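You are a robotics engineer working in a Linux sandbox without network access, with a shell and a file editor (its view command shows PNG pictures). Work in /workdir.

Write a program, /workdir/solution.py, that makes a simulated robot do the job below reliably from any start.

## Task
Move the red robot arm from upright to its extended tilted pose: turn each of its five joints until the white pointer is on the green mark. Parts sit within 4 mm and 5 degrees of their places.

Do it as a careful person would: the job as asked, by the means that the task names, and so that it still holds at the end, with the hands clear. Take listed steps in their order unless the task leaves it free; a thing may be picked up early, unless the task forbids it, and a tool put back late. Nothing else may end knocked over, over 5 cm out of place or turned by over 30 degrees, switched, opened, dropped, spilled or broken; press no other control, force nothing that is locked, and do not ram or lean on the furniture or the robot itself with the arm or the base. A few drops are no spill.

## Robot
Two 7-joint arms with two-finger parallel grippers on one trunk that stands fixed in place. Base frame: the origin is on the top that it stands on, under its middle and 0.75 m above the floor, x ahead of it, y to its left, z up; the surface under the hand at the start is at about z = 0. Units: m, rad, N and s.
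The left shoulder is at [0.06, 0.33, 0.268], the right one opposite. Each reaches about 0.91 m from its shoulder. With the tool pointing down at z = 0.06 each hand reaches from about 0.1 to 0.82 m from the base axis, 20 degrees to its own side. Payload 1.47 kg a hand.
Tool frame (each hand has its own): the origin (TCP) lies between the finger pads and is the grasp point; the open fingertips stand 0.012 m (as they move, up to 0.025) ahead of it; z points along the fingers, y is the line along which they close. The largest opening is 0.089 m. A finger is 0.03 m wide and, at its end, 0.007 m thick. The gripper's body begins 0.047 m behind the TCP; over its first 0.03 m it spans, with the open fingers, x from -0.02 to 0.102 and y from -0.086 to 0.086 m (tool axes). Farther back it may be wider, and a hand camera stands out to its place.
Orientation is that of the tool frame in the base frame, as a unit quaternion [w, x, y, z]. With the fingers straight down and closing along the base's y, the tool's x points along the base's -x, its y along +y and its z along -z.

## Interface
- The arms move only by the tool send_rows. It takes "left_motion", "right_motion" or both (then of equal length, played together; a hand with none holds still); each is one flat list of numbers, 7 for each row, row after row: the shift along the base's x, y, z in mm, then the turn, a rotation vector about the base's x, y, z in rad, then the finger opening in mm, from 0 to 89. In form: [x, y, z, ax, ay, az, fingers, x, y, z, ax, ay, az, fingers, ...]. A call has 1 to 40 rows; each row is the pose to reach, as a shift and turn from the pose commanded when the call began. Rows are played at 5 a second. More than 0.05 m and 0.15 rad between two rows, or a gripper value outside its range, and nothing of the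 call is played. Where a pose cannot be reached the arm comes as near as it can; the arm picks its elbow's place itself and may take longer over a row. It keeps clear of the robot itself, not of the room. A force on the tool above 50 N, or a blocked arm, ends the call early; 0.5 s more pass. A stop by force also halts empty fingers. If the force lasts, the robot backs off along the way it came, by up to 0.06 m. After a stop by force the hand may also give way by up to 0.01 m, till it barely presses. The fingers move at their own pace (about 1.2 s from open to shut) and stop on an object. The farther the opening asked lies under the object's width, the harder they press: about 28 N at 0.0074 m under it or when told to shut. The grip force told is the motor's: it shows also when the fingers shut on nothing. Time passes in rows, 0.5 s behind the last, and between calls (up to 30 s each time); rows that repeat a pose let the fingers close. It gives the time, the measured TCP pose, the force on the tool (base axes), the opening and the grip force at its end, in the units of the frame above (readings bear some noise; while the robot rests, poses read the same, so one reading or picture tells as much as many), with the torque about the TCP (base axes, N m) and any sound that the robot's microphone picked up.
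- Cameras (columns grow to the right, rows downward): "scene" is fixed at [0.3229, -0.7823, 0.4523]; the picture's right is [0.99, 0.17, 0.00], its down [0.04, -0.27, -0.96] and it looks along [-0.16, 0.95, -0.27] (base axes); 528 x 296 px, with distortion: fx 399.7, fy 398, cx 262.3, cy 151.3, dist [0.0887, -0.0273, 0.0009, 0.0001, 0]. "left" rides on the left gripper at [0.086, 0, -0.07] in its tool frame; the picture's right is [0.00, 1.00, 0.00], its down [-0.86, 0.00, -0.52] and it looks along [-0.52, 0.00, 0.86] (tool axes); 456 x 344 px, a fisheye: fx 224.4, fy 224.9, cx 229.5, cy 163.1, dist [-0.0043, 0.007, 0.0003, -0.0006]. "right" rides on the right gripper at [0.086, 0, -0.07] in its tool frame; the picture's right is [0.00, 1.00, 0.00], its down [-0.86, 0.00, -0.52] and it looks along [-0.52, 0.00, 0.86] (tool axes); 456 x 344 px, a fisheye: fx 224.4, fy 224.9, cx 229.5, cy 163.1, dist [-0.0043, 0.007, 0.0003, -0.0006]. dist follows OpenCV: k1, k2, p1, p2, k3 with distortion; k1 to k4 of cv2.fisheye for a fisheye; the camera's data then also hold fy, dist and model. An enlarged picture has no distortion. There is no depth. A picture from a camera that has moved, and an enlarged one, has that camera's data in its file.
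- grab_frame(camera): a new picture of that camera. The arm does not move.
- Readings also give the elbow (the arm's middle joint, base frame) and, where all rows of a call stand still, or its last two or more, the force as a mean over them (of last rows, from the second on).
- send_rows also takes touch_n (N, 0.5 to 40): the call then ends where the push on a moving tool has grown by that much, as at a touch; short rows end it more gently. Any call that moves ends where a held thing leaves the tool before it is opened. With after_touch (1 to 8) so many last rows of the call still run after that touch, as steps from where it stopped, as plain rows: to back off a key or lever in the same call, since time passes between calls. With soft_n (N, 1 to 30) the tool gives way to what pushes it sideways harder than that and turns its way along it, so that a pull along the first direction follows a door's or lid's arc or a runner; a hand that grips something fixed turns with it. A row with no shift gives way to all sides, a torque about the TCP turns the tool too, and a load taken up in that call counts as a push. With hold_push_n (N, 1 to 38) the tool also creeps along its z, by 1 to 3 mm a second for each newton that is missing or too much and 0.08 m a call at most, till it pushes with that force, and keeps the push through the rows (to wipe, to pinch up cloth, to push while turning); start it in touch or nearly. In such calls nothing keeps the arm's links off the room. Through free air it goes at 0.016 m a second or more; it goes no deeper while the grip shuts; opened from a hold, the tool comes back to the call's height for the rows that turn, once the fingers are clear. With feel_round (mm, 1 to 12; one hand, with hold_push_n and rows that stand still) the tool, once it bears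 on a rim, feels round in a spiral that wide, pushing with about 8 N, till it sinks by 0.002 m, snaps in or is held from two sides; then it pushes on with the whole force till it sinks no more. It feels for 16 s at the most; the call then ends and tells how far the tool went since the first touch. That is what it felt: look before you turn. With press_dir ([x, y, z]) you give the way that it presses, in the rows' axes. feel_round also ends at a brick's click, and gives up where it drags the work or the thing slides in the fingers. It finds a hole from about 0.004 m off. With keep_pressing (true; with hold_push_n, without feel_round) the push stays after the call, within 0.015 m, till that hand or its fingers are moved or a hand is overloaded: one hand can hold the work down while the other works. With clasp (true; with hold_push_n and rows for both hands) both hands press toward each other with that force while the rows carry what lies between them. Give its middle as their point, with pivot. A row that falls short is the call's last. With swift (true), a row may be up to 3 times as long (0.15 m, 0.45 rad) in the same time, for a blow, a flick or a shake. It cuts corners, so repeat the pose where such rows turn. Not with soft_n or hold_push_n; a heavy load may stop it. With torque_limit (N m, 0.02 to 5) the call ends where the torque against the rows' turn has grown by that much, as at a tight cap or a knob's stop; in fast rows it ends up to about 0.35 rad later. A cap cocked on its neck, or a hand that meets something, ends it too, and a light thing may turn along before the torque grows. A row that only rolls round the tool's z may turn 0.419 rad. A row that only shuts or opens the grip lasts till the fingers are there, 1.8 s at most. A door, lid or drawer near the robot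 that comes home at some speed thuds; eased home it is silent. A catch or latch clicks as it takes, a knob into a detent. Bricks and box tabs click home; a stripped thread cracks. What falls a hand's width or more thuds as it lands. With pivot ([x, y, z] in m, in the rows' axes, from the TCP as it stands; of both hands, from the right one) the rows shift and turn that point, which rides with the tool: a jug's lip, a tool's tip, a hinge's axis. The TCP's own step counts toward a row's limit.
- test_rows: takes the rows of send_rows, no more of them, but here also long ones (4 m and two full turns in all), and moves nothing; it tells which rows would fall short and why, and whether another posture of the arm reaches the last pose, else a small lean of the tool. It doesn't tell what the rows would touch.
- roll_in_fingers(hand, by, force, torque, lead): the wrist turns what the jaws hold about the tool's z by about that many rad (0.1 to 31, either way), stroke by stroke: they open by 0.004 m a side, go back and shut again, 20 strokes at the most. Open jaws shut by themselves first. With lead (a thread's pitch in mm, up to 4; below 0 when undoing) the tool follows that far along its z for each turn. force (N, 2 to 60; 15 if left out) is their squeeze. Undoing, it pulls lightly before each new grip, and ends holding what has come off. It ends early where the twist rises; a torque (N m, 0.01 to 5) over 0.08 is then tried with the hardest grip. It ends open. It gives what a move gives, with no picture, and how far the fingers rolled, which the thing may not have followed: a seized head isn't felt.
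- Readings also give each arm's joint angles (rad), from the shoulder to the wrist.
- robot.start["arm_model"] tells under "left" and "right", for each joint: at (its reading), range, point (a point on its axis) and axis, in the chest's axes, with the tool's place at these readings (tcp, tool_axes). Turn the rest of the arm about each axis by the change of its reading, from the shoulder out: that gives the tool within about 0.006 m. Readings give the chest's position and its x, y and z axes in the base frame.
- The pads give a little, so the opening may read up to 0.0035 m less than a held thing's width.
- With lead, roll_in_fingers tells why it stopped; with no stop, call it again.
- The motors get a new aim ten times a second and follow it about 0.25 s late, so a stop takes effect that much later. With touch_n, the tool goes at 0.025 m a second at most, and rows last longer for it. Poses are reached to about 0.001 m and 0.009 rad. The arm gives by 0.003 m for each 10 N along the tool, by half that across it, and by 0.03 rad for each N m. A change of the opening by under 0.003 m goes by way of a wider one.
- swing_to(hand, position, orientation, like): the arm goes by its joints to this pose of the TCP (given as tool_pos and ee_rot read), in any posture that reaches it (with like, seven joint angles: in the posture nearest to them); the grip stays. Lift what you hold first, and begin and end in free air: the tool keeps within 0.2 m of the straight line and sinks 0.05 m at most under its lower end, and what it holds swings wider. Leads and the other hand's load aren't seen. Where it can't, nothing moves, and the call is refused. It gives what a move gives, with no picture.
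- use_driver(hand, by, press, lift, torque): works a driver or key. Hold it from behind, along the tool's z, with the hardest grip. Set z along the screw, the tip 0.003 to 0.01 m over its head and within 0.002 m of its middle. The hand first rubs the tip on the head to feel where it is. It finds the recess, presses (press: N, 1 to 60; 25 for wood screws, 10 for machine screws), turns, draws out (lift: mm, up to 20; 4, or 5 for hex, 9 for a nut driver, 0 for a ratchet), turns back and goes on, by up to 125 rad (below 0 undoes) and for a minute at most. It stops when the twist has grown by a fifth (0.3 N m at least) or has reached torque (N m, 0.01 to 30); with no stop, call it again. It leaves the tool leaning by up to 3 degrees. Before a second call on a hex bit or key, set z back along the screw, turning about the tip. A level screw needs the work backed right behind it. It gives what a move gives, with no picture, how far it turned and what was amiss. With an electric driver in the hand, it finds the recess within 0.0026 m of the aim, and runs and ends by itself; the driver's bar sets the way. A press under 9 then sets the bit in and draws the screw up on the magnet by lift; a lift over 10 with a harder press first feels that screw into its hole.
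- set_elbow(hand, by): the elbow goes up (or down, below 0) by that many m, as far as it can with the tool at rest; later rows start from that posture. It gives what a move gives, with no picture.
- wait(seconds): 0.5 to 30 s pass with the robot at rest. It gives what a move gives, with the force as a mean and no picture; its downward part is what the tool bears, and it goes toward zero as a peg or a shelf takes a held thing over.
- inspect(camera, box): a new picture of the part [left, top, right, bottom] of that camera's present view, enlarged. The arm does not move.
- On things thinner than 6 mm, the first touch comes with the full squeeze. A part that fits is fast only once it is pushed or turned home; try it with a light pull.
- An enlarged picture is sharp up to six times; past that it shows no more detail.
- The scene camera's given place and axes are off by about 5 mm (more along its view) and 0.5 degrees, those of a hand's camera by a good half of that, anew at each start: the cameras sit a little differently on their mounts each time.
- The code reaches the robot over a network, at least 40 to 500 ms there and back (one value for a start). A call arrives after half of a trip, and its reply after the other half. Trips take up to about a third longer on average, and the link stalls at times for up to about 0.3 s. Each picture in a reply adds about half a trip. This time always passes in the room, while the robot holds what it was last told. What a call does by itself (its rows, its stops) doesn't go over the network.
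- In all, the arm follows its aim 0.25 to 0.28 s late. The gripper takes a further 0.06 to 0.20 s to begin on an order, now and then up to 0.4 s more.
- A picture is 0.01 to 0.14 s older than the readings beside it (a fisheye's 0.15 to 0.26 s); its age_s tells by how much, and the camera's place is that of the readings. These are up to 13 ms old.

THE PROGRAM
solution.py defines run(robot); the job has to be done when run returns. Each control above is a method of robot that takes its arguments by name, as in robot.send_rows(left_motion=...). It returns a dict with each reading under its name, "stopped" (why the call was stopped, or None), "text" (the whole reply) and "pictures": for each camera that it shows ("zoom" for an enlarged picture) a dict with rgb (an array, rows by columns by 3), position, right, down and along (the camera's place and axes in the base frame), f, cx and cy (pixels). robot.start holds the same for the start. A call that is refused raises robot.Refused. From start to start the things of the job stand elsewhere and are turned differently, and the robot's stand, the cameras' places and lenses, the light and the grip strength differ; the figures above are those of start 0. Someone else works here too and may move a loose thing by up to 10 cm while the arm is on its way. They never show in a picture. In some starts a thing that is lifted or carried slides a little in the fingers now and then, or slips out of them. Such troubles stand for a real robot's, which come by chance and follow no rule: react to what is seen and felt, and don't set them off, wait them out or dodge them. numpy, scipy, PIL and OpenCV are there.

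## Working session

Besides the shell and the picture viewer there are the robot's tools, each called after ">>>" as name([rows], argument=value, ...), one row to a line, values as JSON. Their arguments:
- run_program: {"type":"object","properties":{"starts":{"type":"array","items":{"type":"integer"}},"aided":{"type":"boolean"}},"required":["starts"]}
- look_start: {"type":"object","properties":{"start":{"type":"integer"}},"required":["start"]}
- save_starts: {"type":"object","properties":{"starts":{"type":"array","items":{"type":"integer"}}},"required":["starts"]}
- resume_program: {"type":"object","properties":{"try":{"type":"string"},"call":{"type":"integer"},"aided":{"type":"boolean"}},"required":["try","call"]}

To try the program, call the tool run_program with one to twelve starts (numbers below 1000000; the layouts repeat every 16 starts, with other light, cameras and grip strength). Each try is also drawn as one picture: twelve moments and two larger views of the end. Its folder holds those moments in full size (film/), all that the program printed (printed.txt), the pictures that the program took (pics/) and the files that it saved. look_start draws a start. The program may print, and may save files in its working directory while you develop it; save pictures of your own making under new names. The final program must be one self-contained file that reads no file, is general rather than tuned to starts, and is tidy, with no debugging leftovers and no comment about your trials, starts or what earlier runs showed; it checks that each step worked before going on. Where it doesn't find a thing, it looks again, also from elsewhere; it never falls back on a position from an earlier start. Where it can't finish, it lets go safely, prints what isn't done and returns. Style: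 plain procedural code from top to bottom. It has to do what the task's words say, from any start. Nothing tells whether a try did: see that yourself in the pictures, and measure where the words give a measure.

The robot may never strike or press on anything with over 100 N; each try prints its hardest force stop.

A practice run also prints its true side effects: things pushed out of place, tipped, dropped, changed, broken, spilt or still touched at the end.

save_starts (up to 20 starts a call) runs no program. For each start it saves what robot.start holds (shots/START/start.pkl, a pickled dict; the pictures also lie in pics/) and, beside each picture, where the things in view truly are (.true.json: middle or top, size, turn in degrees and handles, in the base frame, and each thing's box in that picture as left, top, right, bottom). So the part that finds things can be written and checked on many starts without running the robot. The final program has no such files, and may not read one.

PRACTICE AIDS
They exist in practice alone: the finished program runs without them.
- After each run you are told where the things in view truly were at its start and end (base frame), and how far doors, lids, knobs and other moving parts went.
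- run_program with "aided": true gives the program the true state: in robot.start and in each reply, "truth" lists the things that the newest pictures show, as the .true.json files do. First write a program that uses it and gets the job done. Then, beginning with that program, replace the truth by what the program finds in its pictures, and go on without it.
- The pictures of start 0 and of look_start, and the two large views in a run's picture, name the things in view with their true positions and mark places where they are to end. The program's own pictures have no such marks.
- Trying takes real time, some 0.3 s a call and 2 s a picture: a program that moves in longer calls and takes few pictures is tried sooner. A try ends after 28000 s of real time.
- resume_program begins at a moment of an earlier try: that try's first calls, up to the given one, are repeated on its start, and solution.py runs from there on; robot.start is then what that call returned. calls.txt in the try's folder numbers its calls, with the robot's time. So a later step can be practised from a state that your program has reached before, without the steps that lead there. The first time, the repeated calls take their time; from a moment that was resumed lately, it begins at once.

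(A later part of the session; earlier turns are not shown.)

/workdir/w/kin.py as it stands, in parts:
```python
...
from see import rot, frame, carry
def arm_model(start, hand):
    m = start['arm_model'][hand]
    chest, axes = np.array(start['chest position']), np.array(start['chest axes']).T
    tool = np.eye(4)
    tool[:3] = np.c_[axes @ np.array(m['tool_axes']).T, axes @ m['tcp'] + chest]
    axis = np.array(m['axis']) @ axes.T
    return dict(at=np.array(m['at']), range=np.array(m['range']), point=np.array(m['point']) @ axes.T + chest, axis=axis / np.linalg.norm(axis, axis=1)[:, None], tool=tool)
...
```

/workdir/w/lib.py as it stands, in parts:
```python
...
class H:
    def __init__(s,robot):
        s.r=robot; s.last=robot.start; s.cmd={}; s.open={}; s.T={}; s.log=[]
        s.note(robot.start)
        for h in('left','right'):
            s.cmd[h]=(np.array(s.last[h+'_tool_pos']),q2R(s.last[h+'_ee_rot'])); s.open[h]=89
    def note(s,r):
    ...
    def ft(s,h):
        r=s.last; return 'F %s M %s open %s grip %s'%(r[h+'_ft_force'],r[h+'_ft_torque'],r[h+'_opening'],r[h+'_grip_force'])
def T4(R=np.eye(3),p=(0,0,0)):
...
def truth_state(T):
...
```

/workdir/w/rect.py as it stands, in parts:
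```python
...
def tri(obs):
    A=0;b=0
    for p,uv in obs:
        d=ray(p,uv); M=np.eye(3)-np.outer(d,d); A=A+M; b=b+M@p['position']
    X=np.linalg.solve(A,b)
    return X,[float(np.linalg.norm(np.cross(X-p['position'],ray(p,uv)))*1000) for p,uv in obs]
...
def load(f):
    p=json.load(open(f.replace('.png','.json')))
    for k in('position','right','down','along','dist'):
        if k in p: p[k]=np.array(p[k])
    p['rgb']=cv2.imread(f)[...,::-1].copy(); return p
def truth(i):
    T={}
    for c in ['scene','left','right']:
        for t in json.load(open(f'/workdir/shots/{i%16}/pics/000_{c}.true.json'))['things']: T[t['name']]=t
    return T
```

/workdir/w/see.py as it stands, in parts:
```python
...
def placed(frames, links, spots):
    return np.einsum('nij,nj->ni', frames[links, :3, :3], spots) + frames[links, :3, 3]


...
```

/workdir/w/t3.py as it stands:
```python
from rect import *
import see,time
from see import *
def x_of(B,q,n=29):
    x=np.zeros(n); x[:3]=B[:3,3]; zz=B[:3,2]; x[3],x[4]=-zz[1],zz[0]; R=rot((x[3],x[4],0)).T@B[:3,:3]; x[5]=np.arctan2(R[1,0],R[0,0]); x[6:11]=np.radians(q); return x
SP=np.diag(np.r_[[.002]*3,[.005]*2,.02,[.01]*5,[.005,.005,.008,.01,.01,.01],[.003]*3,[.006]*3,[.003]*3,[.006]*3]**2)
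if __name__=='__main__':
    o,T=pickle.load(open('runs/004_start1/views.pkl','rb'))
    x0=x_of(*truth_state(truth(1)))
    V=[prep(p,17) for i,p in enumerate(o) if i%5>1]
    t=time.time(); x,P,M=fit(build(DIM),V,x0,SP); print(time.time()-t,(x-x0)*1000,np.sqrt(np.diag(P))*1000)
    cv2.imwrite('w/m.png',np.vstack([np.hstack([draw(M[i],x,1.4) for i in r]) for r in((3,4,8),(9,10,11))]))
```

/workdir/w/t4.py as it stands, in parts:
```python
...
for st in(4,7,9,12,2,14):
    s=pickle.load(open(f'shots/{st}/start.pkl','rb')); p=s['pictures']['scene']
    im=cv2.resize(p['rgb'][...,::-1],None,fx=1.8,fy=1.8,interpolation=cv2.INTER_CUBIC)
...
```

View /workdir/w/m.png

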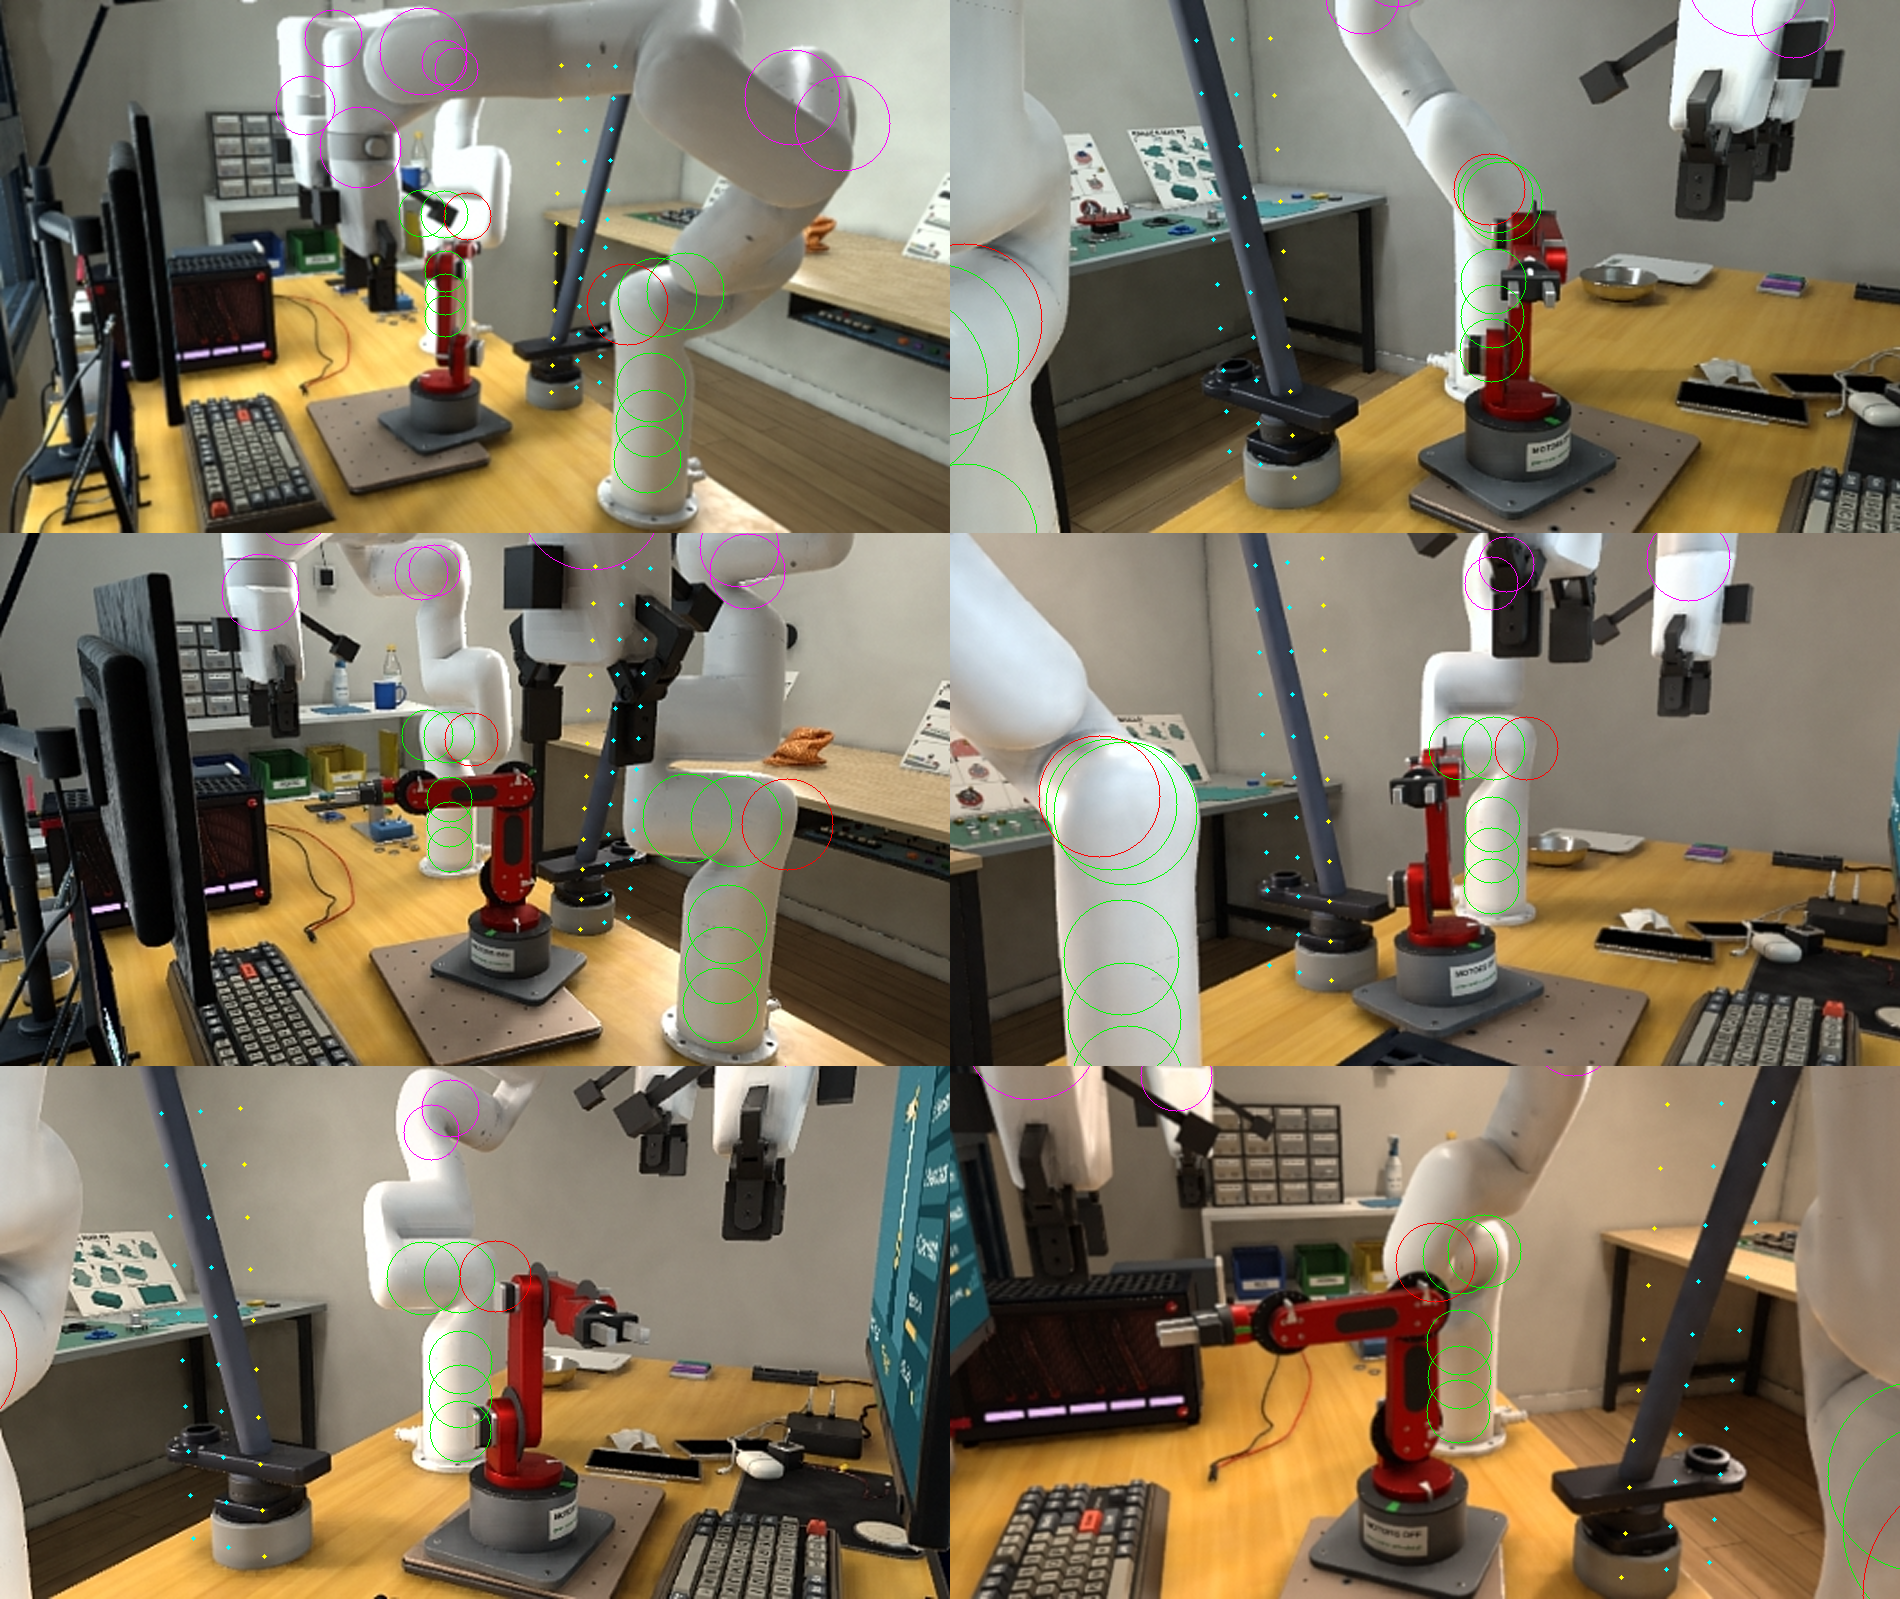

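```bash
cd /workdir; cat > w/main.py <<'E'
"""Turn the five joints of the small red arm until each white pointer is on its green mark.

The red arm is tracked by fitting a solid model of it to the edges in the pictures. Each joint is
turned by gripping the link behind it and moving the hand round that joint's axis.
"""
import itertools

import cv2
import numpy as np
from scipy.spatial import ConvexHull
from scipy.spatial.transform import Rotation

HANDS = ('left', 'right')
JOINT_NAMES = ('turret', 'shoulder', 'elbow', 'wrist', 'claw roll')
BASE, TURRET, UPPER, FORE, WRIST, CLAW, MARK = range(7)
NONE, RED, DARK, GREY, LIGHT, WHITE, GREEN = range(7)

# The estimate: base position, tilt and yaw, five joints, five marks, and each camera's mounting error.
JOINTS, MARKS, CAMERAS, SIZE = slice(6, 11), slice(11, 16), {'scene': 16, 'left': 22, 'right': 28}, 34
UPRIGHT = np.radians([45, 0, 0, 0, 0])
JOINT_AXES = np.array([(0, 0, 1), (0, -1, 0), (0, -1, 0), (0, -1, 0), (-1, 0, 0)])
JOINT_SHIFTS = np.array([(0, 0, 0), (0, 0, .125), (0, 0, .13), (.12, 0, 0), (.044, 0, 0)])
MARK_SPOTS = np.array([(0, .05, .0705), (-.0345, -.0118, 0), (0, .0135, .030), (0, .0138, .0255), (-.006, 0, .0175)])

AIM, ACCEPT = np.radians(1.6), np.radians(4)
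GIVE = np.radians([.7, 1.5, 2.2, 1.2, .3])
HOVER = .075
REACH_LIMIT = .55
PARK = np.array([.9, -.75, -1.15, 2.0, -.75, 1.75, -1.0])

DIM = dict(pa=85, pb=75, pr=18, pt=11, cr=55, dr=56, d0=66, d1=70, tr=39.6, t1=82, kr=25.4, k0=-33, k1=-15, sm=17, sm0=-57,
           sd=38.8, sd0=-14.6, sd1=-12.2, ur0=24.3, ur1=21.2, u0=-11, u1=11, em=13.7, em0=-29, ed=33.8, ed0=11.3, ed1=13,
           fr0=19.7, fr1=15.6, f0=14.5, f1=32.3, wd=28.6, wd0=11, wd1=13.3, wr=15.7, w0=-11, wh=13.5, cy0=32, cyr=17, fl=10, flr=17,
           b1=28, bv=22, bz=10.3, g1=56, gv0=9, gv1=16, gz=6, uw=13.5, us0=39, us1=80.5, fw=9.7, fs0=36.3, fs1=74.6,
           p0=8, p1=26.4, pw=4.1, sp0=12, sp1=30.2, wp0=6, wp1=22.1, tp0=26, tp1=45.4, fin=1.2,
           mw=5, m0a=42, m0b=55, m1a=26, m1b=38, m2a=21, m2b=33, m3a=17, m3b=28, m4w=2.5)


class GiveUp(Exception):
    pass


# ---------------------------------------------------------------- geometry

def rot(vector):
    return Rotation.from_rotvec(vector).as_matrix()


def frame(turn=(0, 0, 0), shift=(0, 0, 0)):
    pose = np.eye(4)
    pose[:3, :3], pose[:3, 3] = rot(turn), shift
    return pose


def carry(pose, points):
    return points @ np.swapaxes(pose[..., :3, :3], -1, -2) + pose[..., None, :3, 3]


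def backed(pose, distance):
    return pose @ frame(shift=(0, 0, -distance))


def difference(a, b):
    """The shift and the rotation vector that take pose a to pose b."""
    turn = Rotation.from_matrix(b[..., :3, :3] @ np.swapaxes(a[..., :3, :3], -1, -2)).as_rotvec()
    return b[..., :3, 3] - a[..., :3, 3], turn


# ---------------------------------------------------------------- the red arm

def prism(link, colour, axis, low, high, circles):
    """The hull of some circles (a, b, radius), drawn out along an axis of its link; all in mm."""
    angles = np.radians(np.arange(0, 360, 10))
    dots = np.concatenate([np.c_[a + r * np.cos(angles), b + r * np.sin(angles)] if r else [[a, b]]
                           for a, b, r in circles]) / 1000
    outline = dots[ConvexHull(dots).vertices]
    plane, axis = np.delete(np.eye(3), axis, 0), np.eye(3)[axis]
    sides = np.roll(outline, -1, 0) - outline
    lengths = np.linalg.norm(sides, axis=1)
    sides /= lengths[:, None]
    normals = np.c_[sides[:, 1], -sides[:, 0]]
    return dict(link=link, colour=colour, axis=axis, ends=(high / 1000, low / 1000), outline=outline @ plane,
                sides=sides @ plane, lengths=lengths, solid=high - low > 1.5 and colour != WHITE,
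                normals=np.r_[normals @ plane, [axis, -axis]],
                offsets=np.r_[(normals * outline).sum(1), high / 1000, -low / 1000])


def box(a0, a1, b0, b1, r=0):
    return [(a, b, r) for a in (a0 + r, a1 - r) for b in (b0 + r, b1 - r)]


def wedge(inner, outer, half=np.radians(5)):
    return [(side * r * np.sin(half), r * np.cos(half), 0) for r in (inner, outer) for side in (-1, 1)]


def build(D):
    g = type('g', (), D)
    w = np.radians(g.mw)
    return [
        prism(BASE, GREY, 2, 0, g.pt, box(-g.pa, g.pa, -g.pb, g.pb, g.pr)),
        prism(BASE, GREY, 2, g.pt, g.d0, [(0, 0, g.cr)]),
        prism(BASE, DARK, 2, g.d0, g.d1, [(0, 0, g.dr)]),
        prism(TURRET, RED, 2, g.d1, g.t1, [(0, 0, g.tr)]),
        prism(TURRET, RED, 1, g.k0, g.k1, [(0, 125, g.kr), (-g.kr, g.t1, 0), (g.kr, g.t1, 0)]),
        prism(TURRET, LIGHT, 1, g.sm0, g.k0, box(-g.sm, g.sm, 125 - g.sm, 125 + g.sm, 3)),
        prism(TURRET, DARK, 1, g.sd0, g.sd1, [(0, 125, g.sd)]),
        prism(UPPER, RED, 1, g.u0, g.u1, [(0, 0, g.ur0), (0, 130, g.ur1)]),
        prism(UPPER, DARK, 1, g.u1, g.u1 + .3, [(0, g.us0, g.uw), (0, g.us1, g.uw)]),
        prism(UPPER, LIGHT, 1, g.em0, g.u0, box(-g.em, g.em, 130 - g.em, 130 + g.em, 3)),
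        prism(UPPER, DARK, 1, g.ed0, g.ed1, [(0, 130, g.ed)]),
        prism(FORE, RED, 1, g.f0, g.f1, [(0, 0, g.fr0), (120, 0, g.fr1)]),
        prism(FORE, DARK, 1, g.f1, g.f1 + .3, [(g.fs0, 0, g.fw), (g.fs1, 0, g.fw)]),
        prism(WRIST, DARK, 1, g.wd0, g.wd1, [(0, 0, g.wd)]),
        prism(WRIST, RED, 1, g.w0, g.wd0, [(0, 0, g.wr)]),
        prism(WRIST, RED, 1, g.w0, g.wd0, box(0, g.cy0, -g.wh, g.wh)),
        prism(WRIST, RED, 0, g.cy0, 44, [(0, 0, g.cyr)]),
        prism(CLAW, DARK, 0, 0, g.fl, [(0, 0, g.flr)]),
        prism(CLAW, DARK, 0, g.fl, g.b1, box(-g.bv, g.bv, -g.bz, g.bz, 2)),
        prism(CLAW, LIGHT, 0, g.b1, g.g1, box(g.gv0, g.gv1, -g.gz, g.gz)),
        prism(CLAW, LIGHT, 0, g.b1, g.g1, box(-g.gv1, -g.gv0, -g.gz, g.gz)),
        prism(TURRET, WHITE, 2, g.t1, g.t1 + 1, [(-g.pw, g.tp0, 0), (g.pw, g.tp0, 0), (0, g.tp1, 0)]),
        prism(TURRET, WHITE, 2, g.d1 + 1, g.t1, box(-g.fin, g.fin, g.tr, g.tp1)),
        prism(UPPER, WHITE, 1, g.u1, g.u1 + 1, [(-g.sp0, -g.pw, 0), (-g.sp0, g.pw, 0), (-g.sp1, 0, 0)]),
        prism(UPPER, WHITE, 1, g.u0, g.u1, box(-g.sp1, -g.ur0, -g.fin, g.fin)),
        prism(FORE, WHITE, 1, g.f1, g.f1 + 1, [(-g.pw, g.p0, 0), (g.pw, g.p0, 0), (0, g.p1, 0)]),
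        prism(FORE, WHITE, 1, g.f0, g.f1, box(-g.fin, g.fin, g.fr0, g.p1)),
        prism(FORE, WHITE, 1, g.f1, g.f1 + 1, [(120 - g.pw, g.wp0, 0), (120 + g.pw, g.wp0, 0), (120, g.wp1, 0)]),
        prism(FORE, WHITE, 1, g.f0, g.f1, box(120 - g.fin, 120 + g.fin, g.fr1, g.wp1)),
        prism(CLAW, WHITE, 2, g.bz, g.bz + .4, box(g.fl + 1, g.b1 - 1, -1.5, 1.5)),
        prism(CLAW, WHITE, 2, g.flr - .5, g.flr + .5, [(0, 0, 0), (10, -4, 0), (10, 4, 0)]),
        prism(MARK + 0, GREEN, 2, g.d1, g.d1 + .3, wedge(g.m0a, g.m0b, w)),
        prism(MARK + 1, GREEN, 1, g.sd1, g.sd1 + .3, [(-b, a, 0) for a, b, _ in wedge(g.m1a, g.m1b, w)]),
        prism(MARK + 2, GREEN, 1, g.ed1, g.ed1 + .3, wedge(g.m2a, g.m2b, w)),
        prism(MARK + 3, GREEN, 1, g.wd1, g.wd1 + .3, wedge(g.m3a, g.m3b, w)),
        prism(MARK + 4, GREEN, 2, g.cyr - .3, g.cyr + .2, box(g.cy0 - 44, 0, -g.m4w, g.m4w)),
    ]


PARTS = build(DIM)
SOLIDS = [part for part in PARTS if part['solid']]

# Balls (link, centre, radius) that cover the links that sweep through the room.
RED_BALLS = [(UPPER, (0, 0, .13), .035), (FORE, (.045, .023, 0), .022), (FORE, (.085, .023, 0), .022),
             (FORE, (.12, .023, 0), .022), (WRIST, (0, .005, 0), .029), (WRIST, (.035, 0, 0), .02),
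             (CLAW, (.005, 0, 0), .018), (CLAW, (.02, .012, 0), .014), (CLAW, (.02, -.012, 0), .014),
             (CLAW, (.036, .012, 0), .008), (CLAW, (.036, -.012, 0), .008),
             (CLAW, (.05, .012, 0), .008), (CLAW, (.05, -.012, 0), .008)]


def link_frames(x):
    """Frames of the base, the five links and the five marks: x ahead, y out of the dials, z up."""
    frames = [frame((x[3], x[4], 0), x[:3]) @ frame((0, 0, x[5]))]
    for angle, axis, shift in zip(x[JOINTS], JOINT_AXES, JOINT_SHIFTS):
        frames.append(frames[-1] @ frame(axis * angle, shift))
    for joint, error in enumerate(x[MARKS] - x[JOINTS]):
        # The wrist carries its dial; the other links carry their pointers.
        turn = -x[MARKS][joint] if joint + 1 == WRIST else error
        frames.append(frames[joint + 1] @ frame(JOINT_AXES[joint] * turn))
    return np.array(frames)


def placed(frames, links, spots):
    return np.einsum('nij,nj->ni', frames[links, :3, :3], spots) + frames[links, :3, 3]


def changed(x, index, value):
    x = x.copy()
    x[index] = value
    return x


def cast(parts, frames, eye, points):
    """Where the rays from the eye first meet the model (1 is at the points), and the colour there."""
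    rays = points - eye
    depth, colour = np.full(len(rays), np.inf), np.full(len(rays), NONE)
    for part in parts:
        pose = frames[part['link']]
        normals = part['normals'] @ pose[:3, :3].T
        rate = rays @ normals.T + 1e-12
        t = (part['offsets'] - normals @ (eye - pose[:3, 3])) / rate
        enter, leave = np.where(rate < 0, t, 0).max(1), np.where(rate > 0, t, np.inf).min(1)
        hit = (enter < leave) & (enter < depth)
        depth[hit], colour[hit] = enter[hit], part['colour']
    return depth, colour


def distance_to_red(frames, points):
    nearest = np.full(points.shape[:-1], .2)
    for part in SOLIDS:
        pose = frames[part['link']]
        local = (points - pose[:3, 3]) @ pose[:3, :3]
        near = np.linalg.norm(local - part['outline'].mean(0), axis=-1) < .25
        sides = local[near] @ part['normals'].T - part['offsets']
        wall, cap = sides[:, :-2].max(1), sides[:, -2:].max(1)
        gap = np.hypot(np.maximum(wall, 0), np.maximum(cap, 0)) + np.minimum(np.maximum(wall, cap), 0)
        nearest[near] = np.minimum(nearest[near], gap)
    return nearest


# ---------------------------------------------------------------- our own arms

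def arm_model(start, hand):
    model = start['arm_model'][hand]
    chest, axes = np.array(start['chest position']), np.array(start['chest axes']).T
    tool = np.eye(4)
    tool[:3] = np.c_[axes @ np.array(model['tool_axes']).T, axes @ model['tcp'] + chest]
    axis = np.array(model['axis']) @ axes.T
    limits = np.array(model['range']) + [.1, -.1]
    limits[3], limits[5] = (.5, 2.95), (.3, 2.8)
    return dict(at=np.array(model['at']), limits=limits, point=np.array(model['point']) @ axes.T + chest,
                axis=axis / np.linalg.norm(axis, axis=1)[:, None], tool=tool, inward=-1 if hand == 'left' else 1)


def chain(arm, postures):
    """For each posture: the joints' points, their axes and the tool pose."""
    pose, points, axes = np.tile(np.eye(4), (len(postures), 1, 1)), [], []
    for k in range(7):
        points.append(pose[:, :3, :3] @ arm['point'][k] + pose[:, :3, 3])
        axes.append(pose[:, :3, :3] @ arm['axis'][k])
        step = np.tile(np.eye(4), (len(postures), 1, 1))
        step[:, :3, :3] = rot((postures[:, k:k + 1] - arm['at'][k]) * arm['axis'][k])
        step[:, :3, 3] = arm['point'][k] - step[:, :3, :3] @ arm['point'][k]
        pose = pose @ step
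    return np.stack(points, 1), np.stack(axes, 1), pose @ arm['tool']


def solve(arm, goals, postures, rounds):
    """Postures near the given ones that reach the goals, and which of them do."""
    for _ in range(rounds):
        points, axes, tool = chain(arm, postures)
        shift, turn = difference(tool, goals)
        miss = np.c_[shift, .3 * turn]
        slope = np.concatenate([np.cross(axes, tool[:, None, :3, 3] - points), .3 * axes], 2)
        push = np.linalg.solve(np.swapaxes(slope, 1, 2) @ slope + 1e-4 * np.eye(6), miss[..., None])
        step = (slope @ push)[..., 0]
        postures = np.clip(postures + step / np.maximum(1, abs(step).max(1, keepdims=True) / .4), *arm['limits'].T)
    return postures, np.linalg.norm(miss, axis=1) < .002


def tool_balls(opening):
    """Balls (x, y, z, radius, margin) that cover the gripper, in the tool frame."""
    tip, balls = .025 - .013 * (opening / .089) ** 2, []
    for side in (-1, 1):
        y = side * opening / 2
        balls += [(x, y + side * .004, z, .004, .002) for x in (-.011, 0, .011) for z in (tip - .004, tip - .016)]
        balls += [(x, y + side * .007, tip - z, .007, .002) for x in (-.008, .008) for z in (.028, .04)]
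        balls += [(0, y + side * .018, tip - .056, .015, .003), (0, side * .058, -.068, .02, .003)]
        balls += [(0, side * y, -.068, .022, .003) for y in (.012, .036)]
        balls += [(0, side * .026, z, .036, .005) for z in (-.095, -.125)]
    return np.array(balls + [(.086, 0, -.072, .02, .008), (.058, 0, -.098, .012, .008), (-.046, 0, -.115, .026, .008),
                             (0, 0, -.165, .043, .012), (0, 0, -.21, .043, .012), (0, 0, -.255, .048, .012)])


def arm_balls(arm, postures, opening):
    """Centres, radii and margins of the balls that cover an arm; the first five are its column and shoulder."""
    points, axes, tool = chain(arm, postures)
    shoulder, elbow, wrist = points[:, 1], points[:, 3], points[:, 4]
    housing = shoulder + arm['inward'] * .052 * axes[:, 1]
    outward = -arm['inward'] * axes[:, 3]
    links = [(shoulder * [1, 1, z], .048, .005) for z in (.3, .5, .7)] + [(shoulder, .052, .005), (housing, .055, .005)]
    links += [(housing + (points[:, 2] - shoulder) * .3, .06, .015)]
    links += [(shoulder + (points[:, 2] - shoulder) * t, .06, .015) for t in (.45, .7)]
    links += [(elbow, .075, .015), (elbow + .06 * outward, .06, .015)]
    links += [(elbow + (wrist - elbow) * t, r, .015) for t, r in ((.25, .085), (.45, .07), (.65, .06), (.85, .06))]
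    links += [(wrist, .062, .012)]
    hand = tool_balls(opening)
    centres = np.concatenate([np.stack([c for c, _, _ in links], 1), carry(tool, hand[:, :3])], 1)
    return centres, np.r_[[r for _, r, _ in links], hand[:, 3]], np.r_[[m for _, _, m in links], hand[:, 4]]


def distance_to_fixed(points):
    """Distance to the robot's mast and its foot, and to the far side of the desk, where the screens stand."""
    foot, lean = np.array([-.005, 0, .11]), np.array([-.24, 0, .971])
    along = np.clip((points - foot) @ lean, 0, 1)
    mast = np.linalg.norm(points - foot - along[..., None] * lean, axis=-1) - .017
    bracket = np.linalg.norm(np.maximum(abs(points - [-.005, 0, .055]) - [.07, .042, .06], 0), axis=-1)
    return np.minimum(np.minimum(mast, bracket), REACH_LIMIT - points[..., 0])


def distance_to_balls(points, centres, radii):
    return (np.linalg.norm(points[..., None, :] - centres[..., None, :, :], axis=-1) - radii).min(-1)


def clearance(job, hand, postures, opening, x):
    """For each posture, the room left beyond the margins between this arm and everything else."""
    arm, other = job['arms'][hand], other_hand(hand)
    centres, radii, margins = arm_balls(arm, postures, opening)
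    red = distance_to_red(link_frames(x), centres) - radii - margins
    moving, radii = centres[:, 6:], radii[6:]
    idle, idle_radii, _ = arm_balls(job['arms'][other], PARK[None], .089)
    desk = np.minimum(moving[..., 2] - job['floor'], np.hypot(np.maximum(.40 - moving[..., 0], 0), np.maximum(moving[..., 2] - .23, 0))
                      + np.maximum(.2 - abs(moving[..., 1]), 0))
    room = np.minimum(np.minimum(distance_to_fixed(moving), desk), distance_to_balls(moving, idle[0], idle_radii) - .02) - radii - .01
    own = distance_to_balls(moving[:, 8:], centres[:, :8], np.full(8, .06)) - radii[8:] - .01
    return np.minimum(np.minimum(3 * red[:, 15:].min(1), red[:, :15].min(1)), np.minimum(room.min(1), own.min(1)))


def red_clearance(job, x):
    """The room between the red arm and what stands fixed, our own columns included."""
    links, spots, radii = (np.array(column) for column in zip(*RED_BALLS))
    centres = placed(link_frames(x), links, spots)
    room = distance_to_fixed(centres)
    for arm in job['arms'].values():
        balls, sizes, _ = arm_balls(arm, PARK[None], .089)
        room = np.minimum(room, distance_to_balls(centres, balls[0, :8], sizes[:8]))
    return (room - radii).min()


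def other_hand(hand):
    return HANDS[1 - HANDS.index(hand)]


# ---------------------------------------------------------------- seeing

def camera_frame(view, x):
    pose, slot = np.eye(4), CAMERAS[view['camera']]
    pose[:3] = np.c_[view['right'], view['down'], view['along'], view['position']]
    return pose @ frame(x[slot + 3:slot + 6], x[slot:slot + 3])


def pixels(lens, camera, points):
    x, y, z = np.moveaxis((points - camera[:3, 3]) @ camera[:3, :3], -1, 0)
    k = lens.get('dist')
    if lens.get('model') == 'fisheye':
        r = np.hypot(x, y) + 1e-9
        t = np.arctan2(r, z)
        scale = t * (1 + k[0] * t ** 2 + k[1] * t ** 4 + k[2] * t ** 6 + k[3] * t ** 8) / r
    else:
        scale = 1 / np.maximum(z, 1e-3)
        if k is not None:
            r2 = np.minimum((x * x + y * y) * scale ** 2, 1.5)
            scale = scale * (1 + k[0] * r2 + k[1] * r2 ** 2)
    return np.stack([lens['cx'] + lens['f'] * x * scale, lens['cy'] + lens.get('fy', lens['f']) * y * scale], -1)


def sample(image, uv):
    uv = uv.astype(np.float32)
    return cv2.remap(image, uv[..., 0], uv[..., 1], cv2.INTER_LINEAR, borderMode=cv2.BORDER_REPLICATE)


def redness(rgb):
    r, g, b = np.moveaxis(rgb, -1, 0)
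    return np.clip(((r - np.maximum(g, b) - .5 * abs(g - b)) / (r + 12) - .22) / .16, 0, 1)


def greenness(rgb):
    r, g, b = np.moveaxis(rgb, -1, 0)
    return np.clip(((g - np.maximum(r, b)) / (g + 15) - .1) / .14, 0, 1)


def likeness(rgb, colour):
    red = redness(rgb)
    plain = np.clip((.55 - np.ptp(rgb, axis=-1) / (rgb.max(-1) + 20)) / .15, 0, 1) * (1 - red)
    colour = colour[:, None]
    return np.select([colour == NONE, colour == RED, colour == GREEN], [1 - red, red, greenness(rgb)], plain)


def in_sight(parts, view, x, points):
    """Which points lie in the picture, hidden neither by the red arm nor by our own arms."""
    camera = camera_frame(view, x)
    eye, uv = camera[:3, 3], pixels(view, camera, points)
    seen = (uv > 4).all(1) & (uv < np.array(view['rgb'].shape[1::-1]) - 5).all(1)
    rays = points[seen] - eye
    centres, radii = view['balls']
    centres, lengths = centres - eye, np.linalg.norm(rays, axis=1)
    apart = np.linalg.norm(centres, axis=1)
    along = np.clip(rays @ centres.T / lengths[:, None], 0, lengths[:, None])
    blocked = (apart ** 2 - along ** 2 < radii ** 2) & (apart > radii + .005) & (along < lengths[:, None])
    seen[seen] = ~blocked.any(1) & (cast(parts, link_frames(x), eye, points[seen])[0] > 1 - .0012 / lengths)
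    return seen


def edge_points(parts, frames, eye, step):
    """Points on the outlines of the parts as seen from the eye: place, direction and link."""
    spots, ways, links = [], [], []
    for part in parts:
        pose = frames[part['link']]
        front = part['normals'] @ ((eye - pose[:3, 3]) @ pose[:3, :3]) > part['offsets']
        walls = front[:-2]
        pitch = step / 2 if part['colour'] in (WHITE, GREEN) else step
        starts = np.r_[0, np.cumsum(part['lengths'])]
        along = np.arange(pitch / 2, starts[-1], pitch)
        side = np.searchsorted(starts, along) - 1
        rim = part['outline'][side] + part['sides'][side] * (along - starts[side])[:, None]
        lines = [(rim[walls[side] != cap] + level * part['axis'], part['sides'][side][walls[side] != cap])
                 for level, cap in zip(part['ends'], front[-2:])]
        levels = np.arange(part['ends'][1] + pitch / 2, part['ends'][0] - pitch / 4, pitch)[:, None] * part['axis']
        lines += [(corner + levels, np.tile(part['axis'], (len(levels), 1)))
                  for corner in part['outline'][walls != np.roll(walls, 1)]]
        for spot, way in lines:
            spots.append(spot)
            ways.append(way)
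            links.append(np.full(len(spot), part['link']))
    return np.concatenate(spots), np.concatenate(ways), np.concatenate(links)


def match_edges(parts, view, x, reach):
    """Search across each of the model's edges for a step between the colours expected there."""
    frames, camera = link_frames(x), camera_frame(view, x)
    eye = camera[:3, 3]
    spots, ways, links = edge_points(parts, frames, eye, .003 if reach < .005 else .005)
    keep = in_sight(parts, view, x, placed(frames, links, spots))
    spots, ways, links = spots[keep], ways[keep], links[keep]
    points, ahead = placed(frames, links, spots), placed(frames, links, spots + ways * 1e-4)
    size = np.linalg.norm(points - eye, axis=1) / view['f']
    across = np.cross(ahead - points, points - eye)
    across *= (size / np.linalg.norm(across, axis=1))[:, None]
    far_a, a, b, far_b = (cast(parts, frames, eye, points + k * across)[1] for k in (-2.5, -.3, .3, 2.5))
    keep = (a != b) & (((a == far_a) & (b == far_b)) | (a >= WHITE) | (b >= WHITE))
    sure = np.isin(a, (RED, GREEN)) | np.isin(b, (RED, GREEN))
    keep &= sure | (reach < .007)
    if keep.sum() < 5:
        return None
    spots, links, points, ahead, across, size, a, b, sure = (
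        v[keep] for v in (spots, links, points, ahead, across, size, a, b, sure))
    uv = pixels(view, camera, points)
    tangent = pixels(view, camera, ahead) - uv
    normal = np.c_[tangent[:, 1], -tangent[:, 0]] / np.linalg.norm(tangent, axis=1)[:, None]
    normal *= np.sign((normal * (pixels(view, camera, points + across) - uv)).sum(1))[:, None]

    span = int(2 * np.clip(reach / np.median(size), 2.5, 60))
    steps = np.arange(-span - 5, span + 6) / 2
    line = sample(view['image'], uv[:, None] + steps[:, None] * normal[:, None])
    jump = np.linalg.norm(line[:, 6:-2] - line[:, 2:-6], axis=2)
    before, after, middle = line[:, 1:-9], line[:, 9:-1], jump[:, 1:-1]
    shade = np.array([0, 0, -1, 0, 0, 1, 0])
    brighter = (shade[b] - shade[a]) * ((a > RED) & (b > RED))
    score = likeness(before, a) * likeness(after, b) * ((after - before).sum(2) * brighter[:, None] >= 0)
    score *= (middle >= jump[:, :-2]) & (middle >= jump[:, 2:]) & (middle > 8)
    score *= np.sqrt(np.minimum(middle / 40, 1)) * (1 - 2 * (steps[5:-5] / span) ** 2)
    best = score.argmax(1)
    left, top, right = (jump[np.arange(len(best)), best + k] for k in range(3))
    offset = steps[5:-5][best] + .25 * (left - right) / np.minimum(left - 2 * top + right, -1e-6)
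    found = score.max(1) > .25
    return dict(view=view, spots=spots, links=links, normal=normal, size=size, found=found, sure=sure,
                goal=(uv * normal).sum(1) + offset * found, noise=np.hypot(.5, .0003 / size))


def misses(edges, x):
    points = placed(link_frames(x), edges['links'], edges['spots'])
    return (pixels(edges['view'], camera_frame(edges['view'], x), points) * edges['normal']).sum(1) - edges['goal']


def fit(parts, views, prior, spread, reaches):
    """One update of the estimate from the pictures; also the share of each link's edges that agree with it."""
    x, trust = prior.copy(), np.linalg.inv(spread)
    for reach in reaches:
        matches = [edges for edges in (match_edges(parts, view, x, reach) for view in views) if edges]
        for edges in matches:
            slot, now = CAMERAS[edges['view']['camera']], misses(edges, x)
            edges['slope'] = np.zeros((len(now), SIZE))
            for k in [*range(16), *range(slot, slot + 6)]:
                edges['slope'][:, k] = (misses(edges, changed(x, k, x[k] + 1e-5)) - now) / 1e-5
        for _ in range(4):
            info, pull = trust.copy(), trust @ (prior - x)
            for edges in matches:
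                miss, scale = misses(edges, x), np.maximum(edges['noise'], reach / 3 / edges['size'])
                weight = edges['found'] * (1 + edges['sure']) / 2 / (1 + (miss / scale) ** 2) ** 2 / (4 * edges['noise']) ** 2
                info += edges['slope'].T @ (edges['slope'] * weight[:, None])
                pull -= edges['slope'].T @ (miss * weight)
            x = x + np.linalg.solve(info, pull)
    agree, total = np.zeros(MARK + 5), np.zeros(MARK + 5)
    for edges in matches:
        np.add.at(agree, edges['links'], edges['found'] & (abs(misses(edges, x)) < 2 * edges['noise']))
        np.add.at(total, edges['links'], 1)
    return dict(x=x, spread=np.linalg.inv(info), agree=agree, total=total, matches=matches)


def plausible(result):
    agree, total = result['agree'][:MARK], result['total'][:MARK]
    return agree.sum() > max(150, .55 * total.sum()) and (agree[UPPER:] + 10 > .45 * total[UPPER:]).all()


def red_cover(views, points):
    """For each set of points inside red parts, how red the pictures are there."""
    score = 0
    for view in views:
        red = cv2.GaussianBlur(redness(view['image']), (0, 0), view['f'] / 150)
        uv = np.clip(pixels(view, camera_frame(view, np.zeros(SIZE)), points) + 1.5, 0, np.array(red.shape[::-1]) + 1).astype(int)
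        score = score + np.pad(red, 1)[uv[..., 1], uv[..., 0]]
    return np.sqrt(score + .3).mean(-1)


def red_probes(x):
    probes = [(TURRET, (0, 0, .08)), (TURRET, (0, -.024, .1)), (WRIST, (0, 0, 0)), (WRIST, (.02, 0, 0)), (WRIST, (.038, 0, 0))]
    probes += [(UPPER, (u, 0, z)) for u in (-.014, .014) for z in (0, .04, .08, .12)]
    probes += [(FORE, (u, .023, z)) for u in (.02, .05, .08, .11) for z in (-.011, .011)]
    return placed(link_frames(x), *(np.array(column) for column in zip(*probes)))


def base_guesses(views, x):
    """The likeliest places and turns of the base anywhere between our arms, for the joint angles in x."""
    probes = red_probes(changed(x, slice(0, 6), (0, 0, .012, 0, 0, 0)))
    places = np.array(list(itertools.product(np.arange(.06, .5, .012), np.arange(-.33, .34, .012), [0])))
    yaws = np.radians(np.arange(0, 360, 7.5))
    scores = np.array([red_cover(views, places[:, None] + probes @ rot((0, 0, yaw)).T) for yaw in yaws])
    guesses = []
    for _ in range(4):
        turn, place = np.unravel_index(scores.argmax(), scores.shape)
        guesses.append(changed(x, slice(0, 6), (*places[place, :2], .012, 0, 0, yaws[turn])))
        scores[np.ix_(np.cos(yaws - yaws[turn]) > .95, np.linalg.norm(places - places[place], axis=1) < .03)] = 0
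    return guesses


def take(job, camera, centre=None, radius=None):
    """A whole picture, or an enlarged one of the ball round a point; None if that is out of view."""
    robot, lens = job['robot'], job['robot'].start['pictures'][camera]
    if centre is None:
        picture = robot.grab_frame(camera=camera)['pictures'][camera]
    else:
        pose = job['mounts'][camera] if camera == 'scene' else tool_pose(job, camera) @ job['mounts'][camera]
        size = np.array(lens['rgb'].shape[1::-1])
        half = np.clip(lens['f'] * radius / np.linalg.norm(centre - pose[:3, 3]), 25, 95)
        middle = pixels(lens, pose, centre)
        corners = np.clip([middle - half, middle + half], 0, size).astype(int)
        if (corners[1] - corners[0]).min() < half:
            return None
        picture = robot.inspect(camera=camera, box=corners.ravel().tolist())['pictures']['zoom']
    balls = [arm_balls(job['arms'][hand], posture(job, hand)[None], job['now'][hand + '_opening']) for hand in HANDS]
    return dict(picture, camera=camera, image=cv2.GaussianBlur(picture['rgb'].astype(np.float32), (0, 0), .6),
                balls=(np.concatenate([b[0][0] for b in balls]), np.concatenate([b[1] for b in balls])))


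def close_ups(job, camera):
    frames = link_frames(job['x'])
    lower, upper = placed(frames, [BASE, FORE], np.array([(0, 0, .085), (.095, .01, 0)]))
    if camera == 'scene':
        return [take(job, camera, lower, .095), take(job, camera, upper, .09)]
    return [take(job, camera, lower, .115), take(job, camera, upper, .135)]


def known_parts(job):
    return [part for part in PARTS if part['link'] < MARK or job['read'][part['link'] - MARK]]


def loosen(job, base, joints):
    """Allow for the base having moved by about so many m, and the joints by so many rad."""
    doubt = np.r_[base, base, base / 2, base * 5, base * 5, base * 5, np.broadcast_to(joints, 5), [.001] * 5, [1e-4] * 18]
    job['spread'] = job['spread'] + np.diag(doubt ** 2)


def look(job, hand, focus=None):
    """Update the estimate from this hand's camera and the scene camera; search afresh if it no longer fits."""
    job['now'] = job['robot'].wait(seconds=.5)
    views = close_ups(job, hand) if focus is None else [take(job, hand), take(job, hand, focus, .08)]
    views = [view for view in views + close_ups(job, 'scene') if view]
    loosen(job, .0007, .003)
    result = fit(known_parts(job), views, job['x'], job['spread'], (.008, .004, .0025, .0015))
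    if not plausible(result):
        result = refind(job, views + [take(job, camera) for camera in CAMERAS])
    if result:
        job.update(x=result['x'], spread=result['spread'], agree=result['agree'])
        read_marks(job, views)
    return result is not None


def refind(job, views):
    """Fit from many first guesses: the last estimate, the last turn gone otherwise, the base moved."""
    loosen(job, .012, .03)
    x, parts = job['x'], known_parts(job)
    guesses = [x] if job['found'] else []
    if job['turned']:
        joint, before = job['turned']
        guesses += [changed(x, 6 + joint, before + (x[6 + joint] - before) * share) for share in (.8, .6, .4, .2, 0)]
    best = None
    for guess in guesses + base_guesses([view for view in views if 'model' in view], x):
        result = fit(parts, views, guess, job['spread'], (.025, .016, .01, .006, .004, .0025, .0015))
        if best is None or result['agree'].sum() > best['agree'].sum():
            best = result
        if plausible(best) and best['agree'].sum() > .7 * best['total'].sum():
            break
    return best if plausible(best) else None


def read_marks(job, views):
    """Search the dials whose green mark is still unknown, all the way round."""
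    angles = np.radians(np.arange(-180, 180, 1.5))
    for joint in np.flatnonzero(~job['read']):
        ring = np.array([link_frames(changed(job['x'], 11 + joint, angle))[MARK + joint] for angle in angles])
        points = carry(ring, MARK_SPOTS[joint:joint + 1])[:, 0]
        for view in views:
            seen = in_sight(PARTS[:-5], view, job['x'], points)
            uv = pixels(view, camera_frame(view, job['x']), points)
            weight = seen * np.minimum(np.linalg.norm(uv - np.roll(uv, 1, 0), axis=1), 1.5) ** 2
            job['green'][joint] += weight * greenness(sample(view['image'], uv[None])[0]), weight
        green, weight = job['green'][joint]
        share = sum(np.roll(green / (weight + .1), k) for k in range(-3, 4))
        if share.max() > 3:
            job['x'][11 + joint], job['read'][joint] = angles[share.argmax()], True
            job['spread'][11 + joint, 11 + joint] = np.radians(3) ** 2


# ---------------------------------------------------------------- moving

def posture(job, hand):
    return np.array(job['now'][hand + '_joint angles'])


def tool_pose(job, hand):
    w, x, y, z = job['now'][hand + '_ee_rot']
    return frame(Rotation.from_quat([x, y, z, w]).as_rotvec(), job['now'][hand + '_tool_pos'])


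def rows_for(start, poses, opening):
    rows, last = [], start
    for pose in poses:
        shift, turn = difference(last, pose)
        count = int(max(np.linalg.norm(shift) / .025, np.linalg.norm(turn) / .1)) + 1
        for t in np.arange(1, count + 1) / count:
            between = frame(turn * t, last[:3, 3] + shift * t)
            between[:3, :3] = between[:3, :3] @ last[:3, :3]
            offset, angle = difference(start, between)
            rows += [*offset * 1000, *angle, opening * 1000]
        last = pose
    return [float(value) for value in rows]


def move(job, hand, poses, opening, **guard):
    """Go through the poses in straight lines; False if the move was stopped."""
    job['now'] = job['robot'].send_rows(**{hand + '_motion': rows_for(job['aim'][hand], poses, opening)}, **guard)
    job['aim'][hand] = tool_pose(job, hand) if job['now']['stopped'] else poses[-1]
    return not job['now']['stopped']


def set_fingers(job, hand, opening):
    move(job, hand, [job['aim'][hand]], opening)
    job['now'] = job['robot'].wait(seconds=.5)


def swing(job, hand, target, pose):
    x, y, z, w = Rotation.from_matrix(pose[:3, :3]).as_quat().tolist()
    try:
        job['now'] = job['robot'].swing_to(hand=hand, position=pose[:3, 3].tolist(), orientation=[w, x, y, z], like=target.tolist())
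    except job['robot'].Refused:
        return False
    job['aim'][hand] = tool_pose(job, hand) if job['now']['stopped'] else pose
    return not job['now']['stopped']


def travel(job, hand, target, pose=None):
    """Bring an arm to a posture through free air, by way of other postures where the direct way is not clear."""
    arm, opening = job['arms'][hand], job['now'][hand + '_opening']
    pose = chain(arm, target[None])[2][0] if pose is None else pose

    def room(a, b):
        way = a + (b - a) * np.linspace(0, 1, int(abs(b - a).max() / .06) + 3)[:, None]
        gaps = clearance(job, hand, way, opening, job['x'])
        ease = np.minimum(np.minimum(abs(way - here).max(1), abs(way - target).max(1)) * .06 - .005, .015)
        return (gaps - ease).min() - min(0, gaps[0] if a is here else 0)

    for _ in range(4):
        here = posture(job, hand)
        ends = np.array([here, target])
        lifted = chain(arm, ends)[2]
        lifted[:, 2, 3] = np.maximum(lifted[:, 2, 3] + .06, .45)
        high = solve(arm, lifted, ends, 15)[0]
        routes = [[], [high[0]], [high[1]], [*high]]
        for _ in range(40):
            via = np.clip((high[0] + high[1]) / 2 + job['dice'].normal(0, .3, 7), *arm['limits'].T)
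            routes += [[via], [high[0], via, high[1]]]
        routes += [[high[0], PARK, high[1]]]
        for route in routes[job['dice'].integers(1, 12) if job['refused'] else 0:]:
            stops = [here, *route, target]
            if all(room(a, b) > 0 for a, b in zip(stops, stops[1:])):
                break
        else:
            return False
        poses = [*chain(arm, np.array(stops))[2][1:-1], pose]
        job['refused'] = not all(swing(job, hand, stop, goal) for stop, goal in zip(stops[1:], poses))
        if not job['refused']:
            return True
    return False


def park(job, hand):
    if abs(posture(job, hand) - PARK).max() > .5 or np.linalg.norm(difference(tool_pose(job, hand), chain(job['arms'][hand], PARK[None])[2][0])[0]) > .02:
        if not travel(job, hand, PARK):
            raise GiveUp(f'the {hand} arm found no clear way back')


def bring(job, hand, target, pose):
    park(job, other_hand(hand))
    return travel(job, hand, target, pose)


# ---------------------------------------------------------------- planning

def rank_paths(job, paths, states, opening, costs):
    """Try tool paths (one pose for each state of the red arm) with both arms; the clear ones, best first."""
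    seeds = np.array([(a, b, c, 2, 0, 1.5, roll) for a, b, c in ((.9, -.4, -.3), (1.6, -.9, -.8), (.2, -.3, .7)) for roll in (-2, 0, 2)])
    options = []
    for hand in HANDS:
        arm = job['arms'][hand]
        which = np.repeat(np.arange(len(paths)), len(seeds))
        first, reached = solve(arm, paths[which, 0], np.tile(seeds, (len(paths), 1)), 22)
        distinct = np.unique(np.c_[which, np.round(first / .5)][reached], axis=0, return_index=True)[1]
        which, first = which[reached][distinct], first[reached][distinct]
        now, gap, spare = first, np.full(len(which), np.inf), np.full(len(which), np.inf)
        for step, x in enumerate(states):
            if not len(which):
                break
            now, reached = solve(arm, paths[which, step], now, 4)
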